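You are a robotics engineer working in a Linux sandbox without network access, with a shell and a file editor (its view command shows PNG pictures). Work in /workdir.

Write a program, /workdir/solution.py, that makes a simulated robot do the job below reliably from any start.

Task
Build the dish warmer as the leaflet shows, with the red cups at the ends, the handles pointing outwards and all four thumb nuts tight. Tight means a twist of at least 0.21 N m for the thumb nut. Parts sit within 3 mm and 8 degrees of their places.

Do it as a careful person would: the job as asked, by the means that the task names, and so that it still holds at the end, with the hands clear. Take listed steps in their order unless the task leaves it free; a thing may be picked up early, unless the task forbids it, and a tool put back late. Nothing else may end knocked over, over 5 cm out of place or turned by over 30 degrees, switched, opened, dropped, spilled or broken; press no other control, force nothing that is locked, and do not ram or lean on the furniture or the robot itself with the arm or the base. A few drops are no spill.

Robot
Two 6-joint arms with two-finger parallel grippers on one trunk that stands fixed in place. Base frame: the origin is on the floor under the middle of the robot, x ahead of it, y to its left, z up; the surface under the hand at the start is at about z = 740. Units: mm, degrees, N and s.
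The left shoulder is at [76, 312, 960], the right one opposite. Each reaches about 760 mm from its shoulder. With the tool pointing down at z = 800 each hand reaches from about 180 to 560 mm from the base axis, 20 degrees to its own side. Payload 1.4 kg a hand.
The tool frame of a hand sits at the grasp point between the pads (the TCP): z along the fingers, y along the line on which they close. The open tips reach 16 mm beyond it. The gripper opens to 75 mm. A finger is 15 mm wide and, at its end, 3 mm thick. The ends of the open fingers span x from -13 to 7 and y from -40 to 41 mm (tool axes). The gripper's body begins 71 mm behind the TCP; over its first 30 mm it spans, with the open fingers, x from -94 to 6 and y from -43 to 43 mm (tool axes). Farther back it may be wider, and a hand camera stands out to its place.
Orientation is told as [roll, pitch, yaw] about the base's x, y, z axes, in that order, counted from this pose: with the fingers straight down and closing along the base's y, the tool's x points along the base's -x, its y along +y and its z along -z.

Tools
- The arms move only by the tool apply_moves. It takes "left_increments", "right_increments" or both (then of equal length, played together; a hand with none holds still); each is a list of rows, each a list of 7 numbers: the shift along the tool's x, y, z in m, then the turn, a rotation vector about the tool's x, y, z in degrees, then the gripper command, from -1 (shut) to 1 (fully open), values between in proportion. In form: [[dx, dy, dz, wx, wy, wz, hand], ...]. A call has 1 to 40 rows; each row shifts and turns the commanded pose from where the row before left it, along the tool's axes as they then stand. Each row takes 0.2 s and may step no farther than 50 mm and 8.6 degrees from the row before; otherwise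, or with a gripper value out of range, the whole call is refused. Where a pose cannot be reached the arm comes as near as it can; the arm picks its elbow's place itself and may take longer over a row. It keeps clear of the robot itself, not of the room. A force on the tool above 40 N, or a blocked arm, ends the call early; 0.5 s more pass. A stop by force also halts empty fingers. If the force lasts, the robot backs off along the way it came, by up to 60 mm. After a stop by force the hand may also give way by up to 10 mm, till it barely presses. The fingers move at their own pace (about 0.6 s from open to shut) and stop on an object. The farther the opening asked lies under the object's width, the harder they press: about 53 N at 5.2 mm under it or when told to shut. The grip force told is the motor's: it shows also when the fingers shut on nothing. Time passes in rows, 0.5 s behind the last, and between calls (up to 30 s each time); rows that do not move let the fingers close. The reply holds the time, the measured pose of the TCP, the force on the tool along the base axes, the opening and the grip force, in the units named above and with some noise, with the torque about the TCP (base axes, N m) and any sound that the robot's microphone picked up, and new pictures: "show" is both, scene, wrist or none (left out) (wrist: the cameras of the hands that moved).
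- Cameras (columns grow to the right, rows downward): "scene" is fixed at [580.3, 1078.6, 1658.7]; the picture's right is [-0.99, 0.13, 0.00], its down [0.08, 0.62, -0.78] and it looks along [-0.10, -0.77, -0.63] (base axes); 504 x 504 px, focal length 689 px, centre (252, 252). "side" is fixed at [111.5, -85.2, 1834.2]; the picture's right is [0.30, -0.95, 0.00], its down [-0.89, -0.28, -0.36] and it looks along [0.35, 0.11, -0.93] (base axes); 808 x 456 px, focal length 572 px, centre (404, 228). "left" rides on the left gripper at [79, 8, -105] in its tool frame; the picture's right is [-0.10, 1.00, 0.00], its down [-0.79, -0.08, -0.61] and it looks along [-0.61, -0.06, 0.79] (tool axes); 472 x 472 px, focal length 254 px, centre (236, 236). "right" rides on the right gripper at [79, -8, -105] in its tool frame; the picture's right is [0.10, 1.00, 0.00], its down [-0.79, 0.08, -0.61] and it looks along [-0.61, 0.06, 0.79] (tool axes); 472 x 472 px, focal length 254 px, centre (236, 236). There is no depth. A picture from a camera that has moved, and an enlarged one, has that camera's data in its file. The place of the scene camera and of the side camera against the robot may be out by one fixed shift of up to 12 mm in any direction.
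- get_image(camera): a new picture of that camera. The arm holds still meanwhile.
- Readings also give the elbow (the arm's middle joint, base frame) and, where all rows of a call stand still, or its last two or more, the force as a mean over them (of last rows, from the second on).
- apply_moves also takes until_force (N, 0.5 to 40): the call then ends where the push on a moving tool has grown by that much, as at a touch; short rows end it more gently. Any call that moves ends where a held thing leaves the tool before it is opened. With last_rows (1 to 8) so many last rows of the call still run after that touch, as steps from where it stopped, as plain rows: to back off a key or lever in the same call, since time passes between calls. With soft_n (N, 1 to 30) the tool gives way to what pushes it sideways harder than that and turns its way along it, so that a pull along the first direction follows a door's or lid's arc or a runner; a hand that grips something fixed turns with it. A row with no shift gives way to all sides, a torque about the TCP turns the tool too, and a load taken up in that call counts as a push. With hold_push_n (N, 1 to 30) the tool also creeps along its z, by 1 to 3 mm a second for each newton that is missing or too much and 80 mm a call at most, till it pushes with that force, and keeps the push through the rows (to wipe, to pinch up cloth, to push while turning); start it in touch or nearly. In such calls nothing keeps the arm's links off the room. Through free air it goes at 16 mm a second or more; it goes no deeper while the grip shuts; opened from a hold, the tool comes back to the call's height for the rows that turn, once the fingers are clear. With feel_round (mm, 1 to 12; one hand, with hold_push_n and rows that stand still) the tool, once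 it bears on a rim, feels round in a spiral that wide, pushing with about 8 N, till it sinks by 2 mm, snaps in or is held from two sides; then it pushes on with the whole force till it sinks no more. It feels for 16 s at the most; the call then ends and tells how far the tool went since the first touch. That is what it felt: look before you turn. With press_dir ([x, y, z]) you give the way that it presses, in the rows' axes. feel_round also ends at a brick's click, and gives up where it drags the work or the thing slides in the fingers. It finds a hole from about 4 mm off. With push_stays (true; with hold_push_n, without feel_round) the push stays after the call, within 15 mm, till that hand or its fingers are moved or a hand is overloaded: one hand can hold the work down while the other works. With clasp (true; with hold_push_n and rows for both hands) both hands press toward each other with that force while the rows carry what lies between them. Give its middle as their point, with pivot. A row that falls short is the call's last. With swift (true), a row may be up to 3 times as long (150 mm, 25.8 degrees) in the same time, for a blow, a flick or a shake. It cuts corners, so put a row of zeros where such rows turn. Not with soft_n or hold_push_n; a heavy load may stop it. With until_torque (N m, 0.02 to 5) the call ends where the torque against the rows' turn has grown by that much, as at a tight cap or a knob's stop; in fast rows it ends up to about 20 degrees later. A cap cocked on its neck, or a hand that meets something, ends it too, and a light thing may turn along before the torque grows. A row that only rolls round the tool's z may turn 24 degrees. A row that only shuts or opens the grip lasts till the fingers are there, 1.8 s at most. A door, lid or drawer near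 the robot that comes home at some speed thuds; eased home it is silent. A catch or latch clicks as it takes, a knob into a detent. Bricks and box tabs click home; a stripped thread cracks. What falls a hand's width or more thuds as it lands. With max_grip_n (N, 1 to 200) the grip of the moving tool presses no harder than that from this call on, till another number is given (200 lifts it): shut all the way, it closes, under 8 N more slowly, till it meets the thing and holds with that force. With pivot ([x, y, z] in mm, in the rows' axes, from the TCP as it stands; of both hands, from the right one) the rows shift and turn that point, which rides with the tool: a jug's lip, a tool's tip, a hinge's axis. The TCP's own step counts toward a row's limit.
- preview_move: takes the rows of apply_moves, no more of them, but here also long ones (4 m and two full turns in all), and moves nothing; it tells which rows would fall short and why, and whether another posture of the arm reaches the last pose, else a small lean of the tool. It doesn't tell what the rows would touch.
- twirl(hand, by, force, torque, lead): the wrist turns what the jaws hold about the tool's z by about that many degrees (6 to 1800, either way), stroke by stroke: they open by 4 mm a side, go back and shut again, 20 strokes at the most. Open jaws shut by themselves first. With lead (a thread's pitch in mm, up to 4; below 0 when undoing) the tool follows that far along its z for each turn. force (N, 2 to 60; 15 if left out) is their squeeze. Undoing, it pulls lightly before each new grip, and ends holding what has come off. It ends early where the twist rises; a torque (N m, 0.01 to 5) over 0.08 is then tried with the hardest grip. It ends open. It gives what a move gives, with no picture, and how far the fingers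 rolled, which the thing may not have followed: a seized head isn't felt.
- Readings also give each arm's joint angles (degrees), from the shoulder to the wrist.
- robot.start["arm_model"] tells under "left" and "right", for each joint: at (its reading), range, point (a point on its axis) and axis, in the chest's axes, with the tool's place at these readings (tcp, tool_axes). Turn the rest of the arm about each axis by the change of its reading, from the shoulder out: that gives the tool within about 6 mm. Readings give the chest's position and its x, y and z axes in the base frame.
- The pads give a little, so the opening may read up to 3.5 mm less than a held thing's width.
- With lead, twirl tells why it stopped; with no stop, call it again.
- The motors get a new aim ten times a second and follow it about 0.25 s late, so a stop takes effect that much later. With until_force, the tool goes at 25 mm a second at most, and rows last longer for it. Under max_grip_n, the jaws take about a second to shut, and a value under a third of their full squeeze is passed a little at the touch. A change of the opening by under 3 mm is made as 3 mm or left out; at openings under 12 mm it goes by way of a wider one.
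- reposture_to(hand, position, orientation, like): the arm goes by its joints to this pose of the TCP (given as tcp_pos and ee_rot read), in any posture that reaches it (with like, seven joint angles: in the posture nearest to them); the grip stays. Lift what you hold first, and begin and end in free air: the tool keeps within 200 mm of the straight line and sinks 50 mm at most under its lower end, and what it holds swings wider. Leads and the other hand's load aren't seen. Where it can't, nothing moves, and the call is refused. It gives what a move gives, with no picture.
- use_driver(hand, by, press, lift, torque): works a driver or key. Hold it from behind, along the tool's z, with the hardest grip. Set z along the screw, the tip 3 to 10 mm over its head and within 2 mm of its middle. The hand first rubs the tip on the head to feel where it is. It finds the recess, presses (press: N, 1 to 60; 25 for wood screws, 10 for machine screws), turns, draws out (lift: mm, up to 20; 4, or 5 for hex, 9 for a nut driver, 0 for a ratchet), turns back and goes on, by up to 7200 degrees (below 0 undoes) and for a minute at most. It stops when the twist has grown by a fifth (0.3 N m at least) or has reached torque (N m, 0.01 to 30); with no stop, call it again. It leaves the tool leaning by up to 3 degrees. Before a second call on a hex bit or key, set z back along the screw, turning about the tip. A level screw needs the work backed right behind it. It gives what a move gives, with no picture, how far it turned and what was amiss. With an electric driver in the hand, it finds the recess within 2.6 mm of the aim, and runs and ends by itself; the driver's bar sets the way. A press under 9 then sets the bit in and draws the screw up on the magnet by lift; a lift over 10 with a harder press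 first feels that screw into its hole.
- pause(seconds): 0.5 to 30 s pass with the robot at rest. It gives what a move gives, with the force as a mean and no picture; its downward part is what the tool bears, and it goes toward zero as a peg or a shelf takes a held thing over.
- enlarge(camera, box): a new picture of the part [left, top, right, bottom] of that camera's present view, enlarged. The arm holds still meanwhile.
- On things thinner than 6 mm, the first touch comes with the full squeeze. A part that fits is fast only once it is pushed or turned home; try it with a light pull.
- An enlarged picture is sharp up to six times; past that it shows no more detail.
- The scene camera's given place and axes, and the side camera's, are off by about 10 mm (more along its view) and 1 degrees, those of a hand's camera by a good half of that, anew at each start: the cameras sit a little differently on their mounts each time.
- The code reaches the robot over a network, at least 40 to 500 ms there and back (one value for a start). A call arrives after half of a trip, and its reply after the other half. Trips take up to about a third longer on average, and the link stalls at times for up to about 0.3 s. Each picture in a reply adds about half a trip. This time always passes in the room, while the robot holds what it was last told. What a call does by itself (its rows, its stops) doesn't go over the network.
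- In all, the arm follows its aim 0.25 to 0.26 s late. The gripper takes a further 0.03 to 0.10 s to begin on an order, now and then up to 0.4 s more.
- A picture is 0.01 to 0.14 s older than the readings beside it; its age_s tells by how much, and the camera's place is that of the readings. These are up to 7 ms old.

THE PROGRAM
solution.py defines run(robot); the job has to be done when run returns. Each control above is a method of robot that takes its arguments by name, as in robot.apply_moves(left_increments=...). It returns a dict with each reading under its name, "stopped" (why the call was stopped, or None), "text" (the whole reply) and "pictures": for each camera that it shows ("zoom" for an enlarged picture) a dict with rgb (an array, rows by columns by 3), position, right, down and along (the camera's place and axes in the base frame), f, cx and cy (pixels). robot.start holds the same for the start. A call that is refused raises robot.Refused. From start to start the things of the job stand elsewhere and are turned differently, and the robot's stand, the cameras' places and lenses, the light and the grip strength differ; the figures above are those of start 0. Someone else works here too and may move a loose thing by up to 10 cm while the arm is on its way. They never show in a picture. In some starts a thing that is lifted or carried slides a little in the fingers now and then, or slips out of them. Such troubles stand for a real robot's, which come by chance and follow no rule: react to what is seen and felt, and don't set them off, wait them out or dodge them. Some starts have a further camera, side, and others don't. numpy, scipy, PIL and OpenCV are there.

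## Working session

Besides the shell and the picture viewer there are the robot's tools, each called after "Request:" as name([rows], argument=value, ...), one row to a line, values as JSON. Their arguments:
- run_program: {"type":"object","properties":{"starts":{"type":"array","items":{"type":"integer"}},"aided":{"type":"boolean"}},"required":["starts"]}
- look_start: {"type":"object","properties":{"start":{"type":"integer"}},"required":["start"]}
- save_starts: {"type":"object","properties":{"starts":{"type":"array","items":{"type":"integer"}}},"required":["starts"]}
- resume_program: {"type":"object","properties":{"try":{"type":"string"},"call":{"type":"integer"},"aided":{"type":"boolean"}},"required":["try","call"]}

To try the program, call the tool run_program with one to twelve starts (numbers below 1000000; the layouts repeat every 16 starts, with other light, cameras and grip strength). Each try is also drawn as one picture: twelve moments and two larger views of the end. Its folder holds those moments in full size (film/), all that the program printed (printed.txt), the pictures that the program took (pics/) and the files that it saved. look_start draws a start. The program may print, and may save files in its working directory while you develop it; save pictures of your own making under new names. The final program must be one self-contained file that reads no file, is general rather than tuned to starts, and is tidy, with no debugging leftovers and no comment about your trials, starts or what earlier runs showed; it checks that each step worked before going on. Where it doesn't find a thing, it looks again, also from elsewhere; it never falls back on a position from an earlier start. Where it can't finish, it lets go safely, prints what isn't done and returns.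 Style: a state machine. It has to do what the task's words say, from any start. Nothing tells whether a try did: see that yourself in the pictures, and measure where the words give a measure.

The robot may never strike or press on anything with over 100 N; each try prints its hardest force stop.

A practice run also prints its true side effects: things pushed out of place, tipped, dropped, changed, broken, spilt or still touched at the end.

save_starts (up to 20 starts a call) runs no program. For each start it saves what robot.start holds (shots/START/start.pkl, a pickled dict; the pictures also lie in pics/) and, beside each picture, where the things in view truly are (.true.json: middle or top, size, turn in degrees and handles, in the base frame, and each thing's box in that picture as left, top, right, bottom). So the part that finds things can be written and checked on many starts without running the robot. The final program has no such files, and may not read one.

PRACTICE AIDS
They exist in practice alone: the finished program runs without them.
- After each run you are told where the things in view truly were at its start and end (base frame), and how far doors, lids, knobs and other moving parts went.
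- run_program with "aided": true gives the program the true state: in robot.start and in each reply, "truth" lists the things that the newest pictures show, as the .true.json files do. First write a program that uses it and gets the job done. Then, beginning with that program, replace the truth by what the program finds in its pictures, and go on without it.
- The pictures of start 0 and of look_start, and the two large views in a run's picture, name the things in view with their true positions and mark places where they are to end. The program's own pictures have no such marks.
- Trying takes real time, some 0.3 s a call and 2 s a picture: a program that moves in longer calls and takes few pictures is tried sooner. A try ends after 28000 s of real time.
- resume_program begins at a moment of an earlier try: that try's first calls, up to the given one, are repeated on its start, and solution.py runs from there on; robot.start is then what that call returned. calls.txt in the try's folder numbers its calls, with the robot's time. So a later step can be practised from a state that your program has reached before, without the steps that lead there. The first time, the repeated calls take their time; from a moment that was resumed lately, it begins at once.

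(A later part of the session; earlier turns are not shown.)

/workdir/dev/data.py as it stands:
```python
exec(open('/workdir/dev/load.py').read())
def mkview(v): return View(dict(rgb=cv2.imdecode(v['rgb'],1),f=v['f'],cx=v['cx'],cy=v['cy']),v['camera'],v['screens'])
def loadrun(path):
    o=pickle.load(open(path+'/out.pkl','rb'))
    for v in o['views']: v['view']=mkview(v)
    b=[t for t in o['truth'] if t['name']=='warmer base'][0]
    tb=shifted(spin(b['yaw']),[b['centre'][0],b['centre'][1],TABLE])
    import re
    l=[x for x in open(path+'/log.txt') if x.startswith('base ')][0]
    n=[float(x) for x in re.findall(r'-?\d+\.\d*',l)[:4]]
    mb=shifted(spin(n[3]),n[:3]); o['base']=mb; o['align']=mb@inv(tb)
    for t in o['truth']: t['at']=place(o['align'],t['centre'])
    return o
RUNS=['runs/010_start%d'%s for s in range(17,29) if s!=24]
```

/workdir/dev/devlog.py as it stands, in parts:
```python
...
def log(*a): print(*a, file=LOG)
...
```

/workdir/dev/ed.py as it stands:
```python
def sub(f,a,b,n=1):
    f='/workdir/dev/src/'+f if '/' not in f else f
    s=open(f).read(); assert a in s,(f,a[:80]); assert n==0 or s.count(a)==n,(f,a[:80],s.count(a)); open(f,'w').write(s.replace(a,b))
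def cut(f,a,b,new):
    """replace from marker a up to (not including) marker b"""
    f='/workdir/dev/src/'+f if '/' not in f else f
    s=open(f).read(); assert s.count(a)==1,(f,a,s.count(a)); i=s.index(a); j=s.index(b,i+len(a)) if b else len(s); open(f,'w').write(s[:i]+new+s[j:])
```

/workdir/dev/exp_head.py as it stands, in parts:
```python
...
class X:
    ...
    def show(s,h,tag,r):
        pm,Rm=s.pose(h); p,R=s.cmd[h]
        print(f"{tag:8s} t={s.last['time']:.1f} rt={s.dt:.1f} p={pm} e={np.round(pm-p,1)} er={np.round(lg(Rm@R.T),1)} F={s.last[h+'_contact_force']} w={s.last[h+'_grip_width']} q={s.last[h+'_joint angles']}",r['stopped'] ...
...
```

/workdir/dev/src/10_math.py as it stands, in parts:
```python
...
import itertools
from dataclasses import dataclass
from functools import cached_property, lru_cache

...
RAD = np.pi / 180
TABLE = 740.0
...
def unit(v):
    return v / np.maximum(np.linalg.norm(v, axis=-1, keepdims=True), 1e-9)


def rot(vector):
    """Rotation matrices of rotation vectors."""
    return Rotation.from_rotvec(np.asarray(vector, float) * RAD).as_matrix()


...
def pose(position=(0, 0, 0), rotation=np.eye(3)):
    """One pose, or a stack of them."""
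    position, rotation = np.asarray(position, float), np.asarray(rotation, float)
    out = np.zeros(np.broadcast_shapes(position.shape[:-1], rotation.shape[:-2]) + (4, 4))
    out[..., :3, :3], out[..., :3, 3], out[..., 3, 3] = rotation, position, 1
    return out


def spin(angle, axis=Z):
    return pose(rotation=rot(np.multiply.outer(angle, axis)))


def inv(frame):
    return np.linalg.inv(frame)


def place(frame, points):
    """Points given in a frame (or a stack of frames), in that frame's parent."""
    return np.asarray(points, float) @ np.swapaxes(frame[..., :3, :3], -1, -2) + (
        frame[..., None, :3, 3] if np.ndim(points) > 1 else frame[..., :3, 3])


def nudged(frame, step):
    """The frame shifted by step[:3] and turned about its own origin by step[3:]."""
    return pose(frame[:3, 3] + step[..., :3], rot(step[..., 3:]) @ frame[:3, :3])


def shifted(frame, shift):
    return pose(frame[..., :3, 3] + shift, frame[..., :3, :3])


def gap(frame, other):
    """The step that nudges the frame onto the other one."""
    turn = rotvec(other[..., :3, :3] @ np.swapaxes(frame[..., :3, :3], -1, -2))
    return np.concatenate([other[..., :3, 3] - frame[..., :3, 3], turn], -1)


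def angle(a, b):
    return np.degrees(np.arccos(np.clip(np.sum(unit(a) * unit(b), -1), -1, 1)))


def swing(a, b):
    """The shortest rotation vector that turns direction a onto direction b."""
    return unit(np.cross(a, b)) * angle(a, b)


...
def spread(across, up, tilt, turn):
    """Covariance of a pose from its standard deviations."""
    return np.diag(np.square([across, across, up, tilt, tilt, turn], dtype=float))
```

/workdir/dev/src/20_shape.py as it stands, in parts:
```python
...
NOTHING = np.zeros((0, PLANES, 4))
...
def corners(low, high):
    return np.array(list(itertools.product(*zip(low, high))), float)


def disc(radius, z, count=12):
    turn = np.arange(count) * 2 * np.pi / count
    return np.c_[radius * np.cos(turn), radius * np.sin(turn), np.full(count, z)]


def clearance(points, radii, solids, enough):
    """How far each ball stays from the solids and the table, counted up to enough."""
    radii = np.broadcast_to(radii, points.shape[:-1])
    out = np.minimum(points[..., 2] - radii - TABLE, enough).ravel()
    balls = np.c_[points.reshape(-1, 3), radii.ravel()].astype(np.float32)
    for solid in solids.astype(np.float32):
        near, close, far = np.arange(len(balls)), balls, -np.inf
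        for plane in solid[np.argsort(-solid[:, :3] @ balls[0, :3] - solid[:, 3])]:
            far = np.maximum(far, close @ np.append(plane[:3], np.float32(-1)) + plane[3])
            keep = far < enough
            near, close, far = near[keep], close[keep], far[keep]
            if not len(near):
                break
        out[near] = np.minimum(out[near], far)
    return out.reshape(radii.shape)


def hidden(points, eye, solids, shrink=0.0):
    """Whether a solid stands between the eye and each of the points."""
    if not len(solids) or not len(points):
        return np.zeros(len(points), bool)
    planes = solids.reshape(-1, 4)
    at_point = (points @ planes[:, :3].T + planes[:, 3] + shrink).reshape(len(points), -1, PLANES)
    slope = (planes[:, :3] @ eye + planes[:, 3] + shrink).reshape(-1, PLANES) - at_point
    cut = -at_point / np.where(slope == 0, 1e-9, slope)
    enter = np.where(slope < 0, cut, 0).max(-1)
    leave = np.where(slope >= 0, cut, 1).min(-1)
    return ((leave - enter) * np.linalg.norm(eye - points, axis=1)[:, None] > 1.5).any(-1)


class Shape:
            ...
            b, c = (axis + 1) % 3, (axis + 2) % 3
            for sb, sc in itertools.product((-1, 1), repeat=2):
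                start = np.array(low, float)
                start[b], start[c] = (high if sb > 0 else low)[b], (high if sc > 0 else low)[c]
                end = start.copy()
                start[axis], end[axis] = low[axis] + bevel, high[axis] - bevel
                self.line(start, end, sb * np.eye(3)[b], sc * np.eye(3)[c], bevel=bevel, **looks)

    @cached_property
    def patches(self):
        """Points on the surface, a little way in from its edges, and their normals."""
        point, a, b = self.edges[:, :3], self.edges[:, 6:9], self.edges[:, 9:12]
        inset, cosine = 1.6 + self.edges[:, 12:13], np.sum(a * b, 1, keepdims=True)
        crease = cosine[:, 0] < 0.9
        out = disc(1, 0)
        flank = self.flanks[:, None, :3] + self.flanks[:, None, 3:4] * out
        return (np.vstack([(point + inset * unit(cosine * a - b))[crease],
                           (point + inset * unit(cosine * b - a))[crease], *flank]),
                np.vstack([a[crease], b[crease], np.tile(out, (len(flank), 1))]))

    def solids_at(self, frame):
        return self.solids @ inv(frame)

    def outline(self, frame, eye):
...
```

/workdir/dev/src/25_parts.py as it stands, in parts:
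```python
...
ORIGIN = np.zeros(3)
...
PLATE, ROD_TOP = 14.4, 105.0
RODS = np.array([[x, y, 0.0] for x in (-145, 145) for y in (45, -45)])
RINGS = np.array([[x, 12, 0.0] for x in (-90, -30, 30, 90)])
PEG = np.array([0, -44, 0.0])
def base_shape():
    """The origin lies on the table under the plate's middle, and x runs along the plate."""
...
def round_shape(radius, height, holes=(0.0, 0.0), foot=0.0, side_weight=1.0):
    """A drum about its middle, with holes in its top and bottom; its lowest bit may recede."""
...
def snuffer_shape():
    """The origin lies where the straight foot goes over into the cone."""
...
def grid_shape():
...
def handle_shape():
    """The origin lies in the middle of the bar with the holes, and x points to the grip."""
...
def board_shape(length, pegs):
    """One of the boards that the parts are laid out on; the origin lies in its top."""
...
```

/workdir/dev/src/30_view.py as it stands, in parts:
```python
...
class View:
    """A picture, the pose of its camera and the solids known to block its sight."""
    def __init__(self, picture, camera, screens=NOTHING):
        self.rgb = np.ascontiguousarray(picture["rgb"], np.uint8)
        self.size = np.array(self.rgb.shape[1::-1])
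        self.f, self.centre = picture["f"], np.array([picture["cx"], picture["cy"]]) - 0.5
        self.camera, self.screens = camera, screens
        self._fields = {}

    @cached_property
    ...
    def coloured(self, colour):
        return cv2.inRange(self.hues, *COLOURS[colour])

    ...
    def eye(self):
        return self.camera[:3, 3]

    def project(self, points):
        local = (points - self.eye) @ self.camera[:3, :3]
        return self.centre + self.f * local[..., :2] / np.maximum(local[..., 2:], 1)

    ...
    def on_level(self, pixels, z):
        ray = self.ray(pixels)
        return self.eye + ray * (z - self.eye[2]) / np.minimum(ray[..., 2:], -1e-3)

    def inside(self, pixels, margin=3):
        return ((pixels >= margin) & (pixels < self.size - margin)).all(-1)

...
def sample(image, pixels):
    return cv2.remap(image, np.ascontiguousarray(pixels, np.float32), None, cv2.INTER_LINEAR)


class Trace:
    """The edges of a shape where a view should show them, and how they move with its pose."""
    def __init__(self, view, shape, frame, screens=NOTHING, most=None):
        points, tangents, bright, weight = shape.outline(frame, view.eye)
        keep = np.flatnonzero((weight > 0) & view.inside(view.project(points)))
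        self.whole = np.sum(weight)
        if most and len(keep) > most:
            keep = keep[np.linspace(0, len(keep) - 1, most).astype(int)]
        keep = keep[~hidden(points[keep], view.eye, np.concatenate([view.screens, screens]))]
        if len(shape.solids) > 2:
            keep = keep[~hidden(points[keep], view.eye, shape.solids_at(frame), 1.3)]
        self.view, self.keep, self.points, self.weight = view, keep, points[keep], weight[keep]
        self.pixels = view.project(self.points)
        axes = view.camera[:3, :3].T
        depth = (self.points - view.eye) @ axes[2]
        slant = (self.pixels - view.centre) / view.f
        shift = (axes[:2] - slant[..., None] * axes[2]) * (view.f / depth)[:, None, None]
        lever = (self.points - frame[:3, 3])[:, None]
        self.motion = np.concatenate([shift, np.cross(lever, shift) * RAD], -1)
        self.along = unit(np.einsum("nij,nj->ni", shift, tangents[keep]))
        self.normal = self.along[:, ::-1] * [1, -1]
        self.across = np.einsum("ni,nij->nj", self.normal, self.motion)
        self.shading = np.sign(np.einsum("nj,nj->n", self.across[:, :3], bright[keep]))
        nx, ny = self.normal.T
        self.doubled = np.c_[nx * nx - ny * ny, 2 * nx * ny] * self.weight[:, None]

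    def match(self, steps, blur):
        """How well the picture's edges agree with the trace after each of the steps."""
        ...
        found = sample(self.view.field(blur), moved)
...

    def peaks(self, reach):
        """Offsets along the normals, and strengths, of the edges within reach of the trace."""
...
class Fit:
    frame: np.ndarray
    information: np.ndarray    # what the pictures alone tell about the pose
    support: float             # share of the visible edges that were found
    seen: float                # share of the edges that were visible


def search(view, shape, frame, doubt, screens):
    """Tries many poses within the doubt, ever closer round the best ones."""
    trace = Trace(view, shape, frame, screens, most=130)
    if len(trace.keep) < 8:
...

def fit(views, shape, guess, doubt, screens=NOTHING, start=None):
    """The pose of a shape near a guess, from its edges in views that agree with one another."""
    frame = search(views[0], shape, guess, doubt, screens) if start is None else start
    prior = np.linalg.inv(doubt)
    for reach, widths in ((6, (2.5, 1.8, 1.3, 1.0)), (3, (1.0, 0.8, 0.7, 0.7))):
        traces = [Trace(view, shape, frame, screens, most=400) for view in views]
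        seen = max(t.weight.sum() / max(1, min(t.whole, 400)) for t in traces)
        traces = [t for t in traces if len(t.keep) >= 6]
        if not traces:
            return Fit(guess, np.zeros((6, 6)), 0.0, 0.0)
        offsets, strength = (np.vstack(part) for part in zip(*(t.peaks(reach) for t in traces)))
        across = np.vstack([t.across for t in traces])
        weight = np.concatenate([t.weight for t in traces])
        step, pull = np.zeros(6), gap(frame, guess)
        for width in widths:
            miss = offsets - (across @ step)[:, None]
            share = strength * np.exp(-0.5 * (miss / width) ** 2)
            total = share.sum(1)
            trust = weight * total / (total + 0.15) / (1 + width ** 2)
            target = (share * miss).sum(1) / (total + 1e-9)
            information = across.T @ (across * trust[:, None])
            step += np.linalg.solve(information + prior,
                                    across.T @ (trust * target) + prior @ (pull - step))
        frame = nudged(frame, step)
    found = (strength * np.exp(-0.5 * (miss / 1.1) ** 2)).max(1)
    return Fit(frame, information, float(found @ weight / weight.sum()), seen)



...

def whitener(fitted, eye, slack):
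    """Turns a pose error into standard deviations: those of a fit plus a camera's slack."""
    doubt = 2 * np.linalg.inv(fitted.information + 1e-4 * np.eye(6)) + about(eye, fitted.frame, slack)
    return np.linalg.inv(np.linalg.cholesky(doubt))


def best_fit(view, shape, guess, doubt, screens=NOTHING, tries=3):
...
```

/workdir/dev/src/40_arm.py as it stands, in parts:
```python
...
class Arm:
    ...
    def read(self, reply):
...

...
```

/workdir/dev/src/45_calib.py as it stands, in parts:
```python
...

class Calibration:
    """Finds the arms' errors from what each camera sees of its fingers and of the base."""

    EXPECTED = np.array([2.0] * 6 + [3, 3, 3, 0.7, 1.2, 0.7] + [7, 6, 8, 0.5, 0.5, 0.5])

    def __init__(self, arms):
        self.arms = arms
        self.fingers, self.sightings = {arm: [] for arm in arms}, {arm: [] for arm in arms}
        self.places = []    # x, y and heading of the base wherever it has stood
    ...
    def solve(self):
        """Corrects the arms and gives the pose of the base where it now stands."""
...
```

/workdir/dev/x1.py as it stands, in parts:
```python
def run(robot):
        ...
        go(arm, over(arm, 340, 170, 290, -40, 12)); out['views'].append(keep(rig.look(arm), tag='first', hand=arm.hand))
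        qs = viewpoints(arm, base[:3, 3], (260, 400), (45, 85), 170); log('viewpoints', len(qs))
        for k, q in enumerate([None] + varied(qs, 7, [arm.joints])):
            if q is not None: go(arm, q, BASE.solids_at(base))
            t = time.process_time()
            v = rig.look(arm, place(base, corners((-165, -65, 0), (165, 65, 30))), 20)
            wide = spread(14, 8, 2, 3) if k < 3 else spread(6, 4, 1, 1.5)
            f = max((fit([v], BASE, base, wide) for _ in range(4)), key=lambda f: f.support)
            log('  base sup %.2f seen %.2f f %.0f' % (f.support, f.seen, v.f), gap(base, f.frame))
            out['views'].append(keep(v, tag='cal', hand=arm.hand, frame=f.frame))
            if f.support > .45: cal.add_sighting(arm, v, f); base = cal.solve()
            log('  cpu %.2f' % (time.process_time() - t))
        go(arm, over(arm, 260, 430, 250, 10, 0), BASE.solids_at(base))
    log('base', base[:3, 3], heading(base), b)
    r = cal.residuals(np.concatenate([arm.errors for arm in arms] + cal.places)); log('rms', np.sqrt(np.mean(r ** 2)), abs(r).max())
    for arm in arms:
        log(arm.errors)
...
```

```bash
cd /workdir; cat > /tmp/e.py <<'E'
exec(open('/workdir/dev/ed.py').read())
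# ---- single-view fit, coarse to fine
cut('30_view.py','def fit(views',None,'''def fit(view, shape, guess, doubt, screens, frame):
    """Draws a shape from a start near the guess onto the edges of a view."""
    prior = np.linalg.inv(doubt)
    for reach, widths in ((6, (2.5, 1.8, 1.3, 1.0)), (3, (1.0, 0.8, 0.7, 0.7))):
        trace = Trace(view, shape, frame, screens, most=400)
        if len(trace.keep) < 6:
            return Fit(guess, np.zeros((6, 6)), 0.0, 0.0)
        offsets, strength = trace.peaks(reach)
        step, pull = np.zeros(6), gap(frame, guess)
        for width in widths:
            miss = offsets - (trace.across @ step)[:, None]
            share = strength * np.exp(-0.5 * (miss / width) ** 2)
            total = share.sum(1)
            trust = trace.weight * total / (total + 0.15) / (1 + width ** 2)
            target = (share * miss).sum(1) / (total + 1e-9)
            information = trace.across.T @ (trace.across * trust[:, None])
            step += np.linalg.solve(information + prior,
                                    trace.across.T @ (trust * target) + prior @ (pull - step))
        frame = nudged(frame, step)
    found = (strength * np.exp(-0.5 * (miss / 1.1) ** 2)).max(1)
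    return Fit(frame, information, float(np.average(found, weights=trace.weight)), trace.seen)


def best_fit(view, shape, guess, doubt, screens=NOTHING, searches=2):
    """The best of a fit that starts at the guess and of some that search round it first."""
    starts = [guess] + [search(view, shape, guess, doubt, screens) for _ in range(searches)]
    if searches and view.f > 2 * np.linalg.norm(guess[:3, 3] - view.eye):
        starts.append(best_fit(view.halved, shape, guess, doubt, screens, searches).frame)
    fits = [fit(view, shape, guess, doubt, screens, start) for start in starts]
    return max(fits, key=lambda fitted: fitted.merit)


def about(eye, frame, slack):
    """The doubt about where a camera sees a thing, from the doubt about the camera's pose."""
    lever = np.eye(6)
    lever[:3, 3:] = np.cross(np.eye(3), frame[:3, 3] - eye).T * RAD
    return lever @ slack @ lever.T


def blur_of(fitted, eye, slack):
    """The doubt left by a fit: that of its edges, of the camera's pose and of the thing's size."""
    sight = np.r_[fitted.frame[:3, 3] - eye, 0, 0, 0] * 0.004
    return (2 * np.linalg.inv(fitted.information + 1e-4 * np.eye(6))
            + about(eye, fitted.frame, slack) + np.outer(sight, sight))
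''')
sub('30_view.py','''    seen: float                # share of the edges that were visible
''','''    seen: float                # share of the edges that were visible

    @property
    def merit(self):
        return self.support * min(1, 0.5 + self.seen)
''')
sub('30_view.py','''        self.whole = np.sum(weight)
''','''        framed = weight[keep].sum() / max(weight.sum(), 1)
''')
sub('30_view.py','''        keep = keep[~hidden(points[keep], view.eye, np.concatenate([view.screens, screens]))]
        if len(shape.solids) > 2:
            keep = keep[~hidden(points[keep], view.eye, shape.solids_at(frame), 1.3)]
''','''        if len(shape.solids) > 2:
            keep = keep[~hidden(points[keep], view.eye, shape.solids_at(frame), 1.3)]
        bare = max(len(keep), 1)
        keep = keep[~hidden(points[keep], view.eye, np.concatenate([view.screens, screens]))]
        self.seen = framed * len(keep) / bare
''')
sub('30_view.py','''    @cached_property
    def hues(self):''','''    @cached_property
    def halved(self):
        cx, cy = (self.centre + 0.5) / 2
        small = cv2.resize(self.rgb, None, fx=0.5, fy=0.5, interpolation=cv2.INTER_AREA)
        return View(dict(rgb=small, f=self.f / 2, cx=cx, cy=cy), self.camera, self.screens)

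    @cached_property
    def hues(self):''')
sub('30_view.py','''        self._fields = {}
''','''        self.suggestions, self._fields = {}, {}
''')
sub('20_shape.py','''    planes = solids.reshape(-1, 4)
''','''    ends = solids @ np.c_[np.vstack([eye, corners(points.min(0), points.max(0))]), np.ones(9)].T
    planes = solids[~(ends > 0).all(2).any(1)].reshape(-1, 4)
    if not len(planes):
        return np.zeros(len(points), bool)
''')
E
python3 /tmp/e.py
cat > dev/src/33_kinds.py <<'E'


# ---------------------------------------------------------------- kinds of things and their seats

@dataclass
class Site:
    """Two opposite faces that the fingers can hold: their middle, normal, distance and height."""
    point: np.ndarray
    axis: np.ndarray
    width: float
    height: float


@dataclass(eq=False)
class Kind:
    name: str
    shape: Shape
    colour: str
    count: int
    rests: list                  # how it may rest: a tilt about its x, and headings worth trying
    lean: float                  # how far it may lean beyond that
    sites: tuple = ()
    round: bool = False
    mirror: np.ndarray = None    # an axis about which half a turn changes nothing
    weight: float = 0.0

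    def resting(self):
        """Its resting poses over the origin of the table."""
        for tilt, headings in self.rests:
            frame = spin(tilt, X)
            frame[2, 3] = TABLE - place(frame, self.shape.skin)[:, 2].min()
            yield from spin(np.array(headings, float)) @ frame

    def alike(self, frame):
        """The poses in which it looks as in this one."""
        frames = frame[None]
        if self.round:
            frames = frame @ spin(np.degrees(np.arctan2(frame[2, 1], frame[2, 0])) + every(15))
        if self.mirror is not None:
            frames = np.concatenate([frames, frames @ spin(180, self.mirror)])
        return frames

    def nearest(self, goal, frame):
        """Of the poses in which it looks as in the goal, the one least turned from the frame."""
        goals = [goal] if self.mirror is None else [goal, goal @ spin(180, self.mirror)]
        if self.round:
            goals = [pose(g[:3, 3], rot(swing(frame[:3, 2], g[:3, 2])) @ frame[:3, :3]) for g in goals]
        return min(goals, key=lambda g: np.linalg.norm(gap(frame, g)[3:]))


def every(step, end=360):
    return np.arange(0.0, end, step)


UPRIGHT = (0, [0])
NUT_HEIGHT = 14.0
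BASE = Kind("base", base_shape(), "green", 1, [(0, every(6))], 0.5, weight=15.0, sites=[
    Site(rod + 86 * Z, axis, 8, 0) for rod in RODS for axis in disc(1, 0, 18)[:9]])
RED_CUP, BLUE_CUP = (
    Kind(colour + " cup", round_shape(23.5, 20, (20.6, 0)), colour, 2, [UPRIGHT], 8,
         [Site(ORIGIN, Y, 47, 20)], round=True) for colour in ("red", "blue"))
LIGHT = Kind("tea light", round_shape(19, 16), "white", 4, [UPRIGHT], 8,
             [Site(ORIGIN, Y, 38, 16)], round=True)
SNUFFER = Kind("snuffer", snuffer_shape(), "brass", 1, [UPRIGHT, (90, every(24))], 8,
               [Site(-6 * Z, Y, 24, 12)], round=True)
PILLAR = Kind("pillar", round_shape(10, 55, (4.5, 4.5)), "white", 4, [UPRIGHT, (90, every(15, 180))],
              5, [Site(ORIGIN, Y, 20, 55), Site(ORIGIN, Z, 55, 0)], round=True, mirror=Y)
GRID = Kind("grid", grid_shape(), "black", 1, [(0, every(4, 180))], 1, mirror=Z, weight=2.0, sites=[
    Site(np.array([x, y, 0]), X, 22, 12) for x in (-145, 145) for y in (-37.5, 0, 37.5)])
HANDLE = Kind("handle", handle_shape(), "brown", 2, [(0, every(9))], 4, [
    Site(ORIGIN, X, 22, 10), Site(np.array([44.2, 0, 3]), X, 15.5, 16),
    Site(np.array([24, 32, 0]), Y, 10, 10), Site(np.array([24, -32, 0]), Y, 10, 10)])
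NUT = Kind("thumb nut", round_shape(14, NUT_HEIGHT, (4.5, 4.5), 4), "brass", 4,
           [UPRIGHT, (25, every(60))], 8, [Site(2 * Z, Y, 28, 10)], round=True)
BOARDS = [Kind("board", board_shape(length, pegs), "pale", 1, [(0, every(4, 33) - 16)], 0.5)
          for length, pegs in ((280, [(69, y, 0) for y in (-105, -35, 35, 105)]), (240, [(11, -96, 0)]))]
PARTS = [RED_CUP, BLUE_CUP, LIGHT, SNUFFER, PILLAR, GRID, HANDLE, NUT]


@dataclass(eq=False)
class Seat:
    """The place of a part on the base."""
    kind: Kind
    frame: np.ndarray
    entry: float         # how far over its seat the part first meets what takes it
    drop: float = 1.0    # how far over its seat it may be let go


def seats():
    """All the seats, in the order of the leaflet."""
    pillar_top = PLATE + 55
    grid_top, handle_top = pillar_top + 12, pillar_top + 22
    cups = zip((RED_CUP, BLUE_CUP, BLUE_CUP, RED_CUP), RINGS)
    return (
        [Seat(kind, pose(ring + (PLATE + 10) * Z), 4, 0) for kind, ring in cups]
        + [Seat(LIGHT, pose(ring + (PLATE + 19) * Z), 9, 3) for ring in RINGS]
        + [Seat(SNUFFER, pose(PEG + (PLATE + 12) * Z), 14, 2)]
        + [Seat(PILLAR, pose(rod + (PLATE + 27.5) * Z), ROD_TOP - PLATE, 2) for rod in RODS]
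        + [Seat(GRID, pose((pillar_top + 6) * Z), ROD_TOP - pillar_top)]
        + [Seat(HANDLE, spin(turn) @ pose((145, 0, grid_top + 5)), ROD_TOP - grid_top, 2)
           for turn in (0, 180)]
        + [Seat(NUT, pose(rod + (handle_top + NUT_HEIGHT / 2) * Z), ROD_TOP - handle_top, 10)
           for rod in RODS])
E
cat > dev/src/35_find.py <<'E'


# ---------------------------------------------------------------- finding things

SLACK = spread(0.7, 0.7, 0.2, 0.2)    # how well the pose of a calibrated camera is known
EXACT = spread(0.1, 0.1, 0.02, 0.02)


def lit_patches(shape, frame):
    """The patches of a shape that face the lamps, and their normals."""
    normals = shape.patches[1] @ frame[:3, :3].T
    return place(frame, shape.patches[0])[normals[:, 2] > 0.6], normals[normals[:, 2] > 0.6]


@dataclass(eq=False)
class Thing:
    kind: Kind
    frame: np.ndarray
    doubt: np.ndarray = None
    merit: float = 0.0

    @property
    def solids(self):
        return self.kind.shape.solids_at(self.frame)

    @property
    def skin(self):
        return place(self.frame, self.kind.shape.skin)

    def move(self, motion):
        turn = np.kron(np.eye(2), motion[:3, :3])
        self.frame, self.doubt = motion @ self.frame, turn @ self.doubt @ turn.T

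    def sighted(self, view, screens=NOTHING, searches=2, more=0.0):
        """Fits the thing in a view; the support is cut down where the colour is wrong."""
        doubt = self.doubt + about(view.eye, self.frame, SLACK) + more
        fitted = best_fit(view, self.kind.shape, self.frame, doubt, screens, searches)
        points, normals = lit_patches(self.kind.shape, fitted.frame)
        points = points[(np.sum(normals * unit(view.eye - points), 1) > 0.2)
                        & view.inside(view.project(points))]
        points = points[::len(points) // 60 + 1]
        points = points[~hidden(points, view.eye, np.concatenate([view.screens, screens]))]
        if len(points) > 5:
            share = sample(view.coloured(self.kind.colour), view.project(points)[None]).mean() / 255
            fitted.support *= min(1, 0.5 + share)
        return fitted

    def update(self, frame, blur):
        gain = self.doubt @ np.linalg.inv(self.doubt + blur)
        self.frame = nudged(self.frame, gain @ gap(self.frame, frame))
        self.doubt = self.doubt - gain @ self.doubt

    def weigh(self, views, screens=NOTHING):
        """Refines the pose in all the views that show it, and notes how well they bear it out."""
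        sums = np.array([0.2, 0.5])
        for view in views:
            if view.inside(view.project(self.skin)).any():
                fitted = self.sighted(view, screens, searches=1)
                if fitted.seen > 0.3:
                    sums += fitted.seen ** 2 * np.array([fitted.support, 1])
                    if fitted.support > 0.5:
                        self.update(fitted.frame, blur_of(fitted, view.eye, SLACK))
        self.merit = sums[0] / sums[1]

    def track(self, view, screens, drift, jump):
        """Follows the thing into a new view; it has drifted a little, or else it has jumped."""
        self.doubt = self.doubt + drift
        fitted = self.sighted(view, screens)
        if fitted.support < 0.7:
            wider = self.sighted(view, screens, 4, jump)
            fitted = wider if wider.merit > fitted.merit + 0.03 else fitted
        log('    track', self.kind.name, 'sup %.2f seen %.2f' % (fitted.support, fitted.seen), gap(self.frame, fitted.frame), shot(view, self.kind, fitted.frame, screens))  #dev
        if fitted.support < 0.48 or fitted.seen < 0.04:
            return False
        step, blur = gap(self.frame, fitted.frame), blur_of(fitted, view.eye, EXACT)
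        if step @ np.linalg.solve(self.doubt + blur, step) > 20:
            self.doubt = self.doubt + jump
        self.update(fitted.frame, blur)
        self.merit = fitted.support
        return True

    def overlaps(self, other):
        """Whether the two would have to go through one another."""
        if np.linalg.norm(gap(self.frame, other.frame)[:3]) > 250:
            return False
        if (self.kind in BOARDS) != (other.kind in BOARDS):
            return False
        return any((clearance(place(a.frame, a.kind.shape.core), 0, b.solids, 0, -np.inf) < -2.5).any()
                   for a, b in ((self, other), (other, self)))


def solids_of(things):
    return np.concatenate([NOTHING] + [thing.solids for thing in things])


def scan(view, kind):
    """Resting poses at which the colours and edges of a view suggest a thing, the best first."""
    shape, found = kind.shape, []
    size = np.ptp(shape.skin, axis=0).max()
    stride = 2 if size < 100 else 3 if size < 200 else 4
    mask = cv2.erode(view.coloured(kind.colour), np.ones((2, 2)))
    rows, columns = np.nonzero(cv2.dilate(mask, np.ones((stride ** 2 + 1,) * 2))[::stride, ::stride])
    pixels = np.c_[columns, rows] * stride
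    for rest in kind.resting():
        tops = lit_patches(shape, rest)[0]
        mark = tops.mean(0) if kind in BOARDS else min(tops, key=lambda p: np.hypot(p[0], p[1]))
        spots = view.on_level(pixels, mark[2] + (4 if size < 200 else 0)) - mark
        spots = spots[(spots[:, 0] > 130) & (spots[:, 0] < 790) & (abs(spots[:, 1]) < 680)]
        cells = (spots[:, :2] // max(70, size / 2)) @ [1, 1000]
        for steps in (spots[cells == key] for key in np.unique(cells)):
            middle = steps.mean(0)
            trace = Trace(view, shape, shifted(rest, middle), most=70 if size < 200 else 120)
            if trace.seen > 0.25 and len(trace.keep) > 10:
                score = trace.match(np.c_[steps - middle, 0 * steps], stride) * min(1, 0.5 + trace.seen)
                for _ in range(2):
                    best = score.argmax()
                    found.append((score[best], shifted(rest, steps[best])))
                    score[np.linalg.norm(steps - steps[best], axis=1) < 25] = -1
    chosen = []
    for score, frame in sorted(found, key=lambda item: -item[0])[:300]:
        near = [other for other in chosen if np.linalg.norm(frame[:3, 3] - other[:3, 3]) < 22]
        if score > 0.12 and len(near) < 3 and all(
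                np.linalg.norm(gap(frame, other)[3:]) > 20 for other in near):
            chosen.append(frame)
    return chosen[:8 + 2 * kind.count]


def suggestions(view, kind):
    """The things of a kind that one view seems to show."""
    if kind not in view.suggestions:
        view.suggestions[kind] = []
        for frame in scan(view, kind):
            thing = Thing(kind, frame, spread(4, 4, kind.lean, 5))
            fitted = thing.sighted(view, searches=0)
            if fitted.support > 0.52 and fitted.seen > 0.3:
                thing.update(fitted.frame, blur_of(fitted, view.eye, SLACK))
                view.suggestions[kind].append(replace(thing, merit=fitted.merit))
    return [replace(thing) for thing in view.suggestions[kind]]


def identify(views, kinds, known):
    """The things of these kinds that the views show besides the known ones, the surest first."""
    candidates = [thing for view in views for kind in kinds for thing in suggestions(view, kind)]
    weighed, found, screens = [], [], solids_of(known)
    for thing in sorted(candidates, key=lambda thing: -thing.merit):
        twins = [other for other in weighed if other.kind is thing.kind and other.overlaps(thing)]
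        if len(twins) < 3 and not any(thing.overlaps(other) for other in known):
            thing.weigh(views, screens)
            weighed.append(thing)
    for thing in sorted(weighed, key=lambda thing: -thing.merit):
        fellows = sum(other.kind is thing.kind for other in [*known, *found])
        if (thing.merit > 0.52 and fellows < thing.kind.count
                and not any(thing.overlaps(other) for other in found)):
            found.append(thing)
    return found
E
cat > /tmp/e.py <<'E'
exec(open('/workdir/dev/ed.py').read())
sub('10_math.py','from dataclasses import dataclass\n','from dataclasses import dataclass, replace\nfrom enum import Enum, auto\n')
sub('20_shape.py','def clearance(points, radii, solids, enough):','def clearance(points, radii, solids, enough, floor=TABLE):')
sub('20_shape.py','- radii - TABLE, enough)','- radii - floor, enough)')
sub('20_shape.py','''    for solid in solids.astype(np.float32):
''','''    box = np.c_[corners(balls[:, :3].min(0), balls[:, :3].max(0)), np.ones(8)]
    apart = (solids @ box.T > enough + radii.max()).all(2).any(1)
    for solid in solids[~apart].astype(np.float32):
''')
sub('45_calib.py','''class Calibration:''','''def whitener(fitted, eye, slack):
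    """Turns the error of a fitted pose into standard deviations."""
    return np.linalg.inv(np.linalg.cholesky(blur_of(fitted, eye, slack)))


class Calibration:''')
sub('30_view.py','''    sight = np.r_[fitted.frame[:3, 3] - eye, 0, 0, 0] * 0.004
''','''    sight = np.r_[fitted.frame[:3, 3] - eye, 0, 0, 0] * fitted.vagueness
''')
sub('30_view.py','''    seen: float                # share of the edges that were visible
''','''    seen: float                # share of the edges that were visible
    vagueness: float           # by what share the thing's size may be out
''')
sub('30_view.py','np.zeros((6, 6)), 0.0, 0.0)','np.zeros((6, 6)), 0.0, 0.0, 0.0)')
sub('30_view.py','''    return Fit(frame, information, float(np.average(found, weights=trace.weight)), trace.seen)''','''    return Fit(frame, information, float(np.average(found, weights=trace.weight)), trace.seen,
               0.15 / np.linalg.norm(np.ptp(trace.points, axis=0) + 1))''')
E
python3 /tmp/e.py
cat > dev/t_find.py <<'E'
exec(open('/workdir/dev/data.py').read())
import sys
K=PARTS+BOARDS
NM={'red cup':'candle cup','blue cup':'candle cup','tea light':'tea light','pillar':'china pillar','handle':'wooden handle','grid':'top grid'}
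for i in map(int,sys.argv[1:]):
    o=loadrun(RUNS[i]); VV=[v['view'] for v in o['views'] if v['tag']=='survey']
    t=time.time(); base=Thing(BASE,o['base'],spread(1,1,1,1)); F=identify(VV,K,[base]); s='%s %.0fs n=%d: '%(RUNS[i][-2:],time.time()-t,len(F))
    for k in K:
        s+=k.name[:3]+str(sum(f.kind is k for f in F))
        for f in F:
            if f.kind is k:
                x=''
                if k.name in NM:
                    c=place(f.frame,(f.kind.shape.skin.min(0)+f.kind.shape.skin.max(0))/2); d=min(np.linalg.norm(t['at']-c) for t in o['truth'] if t['name']==NM[k.name])
                    if d>9: x='(%.0fmm)'%d
                if x or f.merit<.62: s+=' %.2f'%f.merit+x
        s+=' '
    print(s,'nutz',[round(f.frame[2,3]-740) for f in F if f.kind is NUT],[round(angle(f.frame[:3,2],Z)) for f in F if f.kind is NUT],flush=True); pickle.dump([(K.index(f.kind),f.frame,f.merit) for f in F],open('/tmp/found%d.pkl'%i,'wb'))
E
(python3 dev/t_find.py 0 1 2 3 4 & python3 dev/t_find.py 5 6 7 8 9 10; wait)
```

```text
22 21s n=22: red2 0.61 blu2 tea4 snu1 pil4 gri1 han2 thu4 boa1 boa1  nutz [11, 14, 13, 13] [5, 6, 5, 6]
17 21s n=22: red2 blu2 tea4 snu1 pil4 gri1 han2 thu4 boa1 boa1  nutz [8, 11, 10, 12] [4, 5, 5, 25]
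18 21s n=22: red2 blu2 tea4 snu1 pil4 gri1 han2 thu4 boa1 boa1  nutz [11, 11, 10, 12] [5, 5, 4, 5]
23 23s n=22: red2 blu2 tea4 snu1 pil4 0.76(17mm) gri1 han2 thu4 boa1 boa1  nutz [8, 12, 13, 12] [1, 5, 9, 7]
19 22s n=22: red2 blu2 0.74(9mm) tea4 0.58(570mm) snu1 pil4 0.72(10mm) gri1 han2 thu4 0.60 boa1 boa1  nutz [8, 9, 10, 11] [3, 4, 4, 26]
25 23s n=21: red2 blu2 tea4 snu1 pil4 gri1 han2 thu4 boa0 boa1  nutz [9, 8, 10, 12] [3, 3, 4, 4]
20 22s n=22: red2 blu2 tea4 snu1 pil4 gri1 han2 thu4 boa1 boa1  nutz [11, 10, 11, 9] [5, 4, 4, 11]
26 24s n=22: red2 blu2 0.62 tea4 snu1 pil4 gri1 han2 thu4 0.59 boa1 boa1  nutz [9, 13, 7, 10] [3, 5, 10, 3]
21 20s n=22: red2 blu2 tea4 snu1 pil4 gri1 0.70(26mm) han2 thu4 boa1 boa1  nutz [10, 12, 11, 11] [5, 5, 5, 4]
27 23s n=22: red2 blu2 tea4 snu1 pil4 gri1 han2 thu4 boa1 boa1  nutz [9, 9, 11, 11] [2, 4, 6, 5]
28 24s n=22: red2 0.52 blu2 tea4 0.57(481mm) snu1 pil4 gri1 han2 thu4 boa1 boa1  nutz [8, 12, 11, 13] [4, 5, 28, 22]
```

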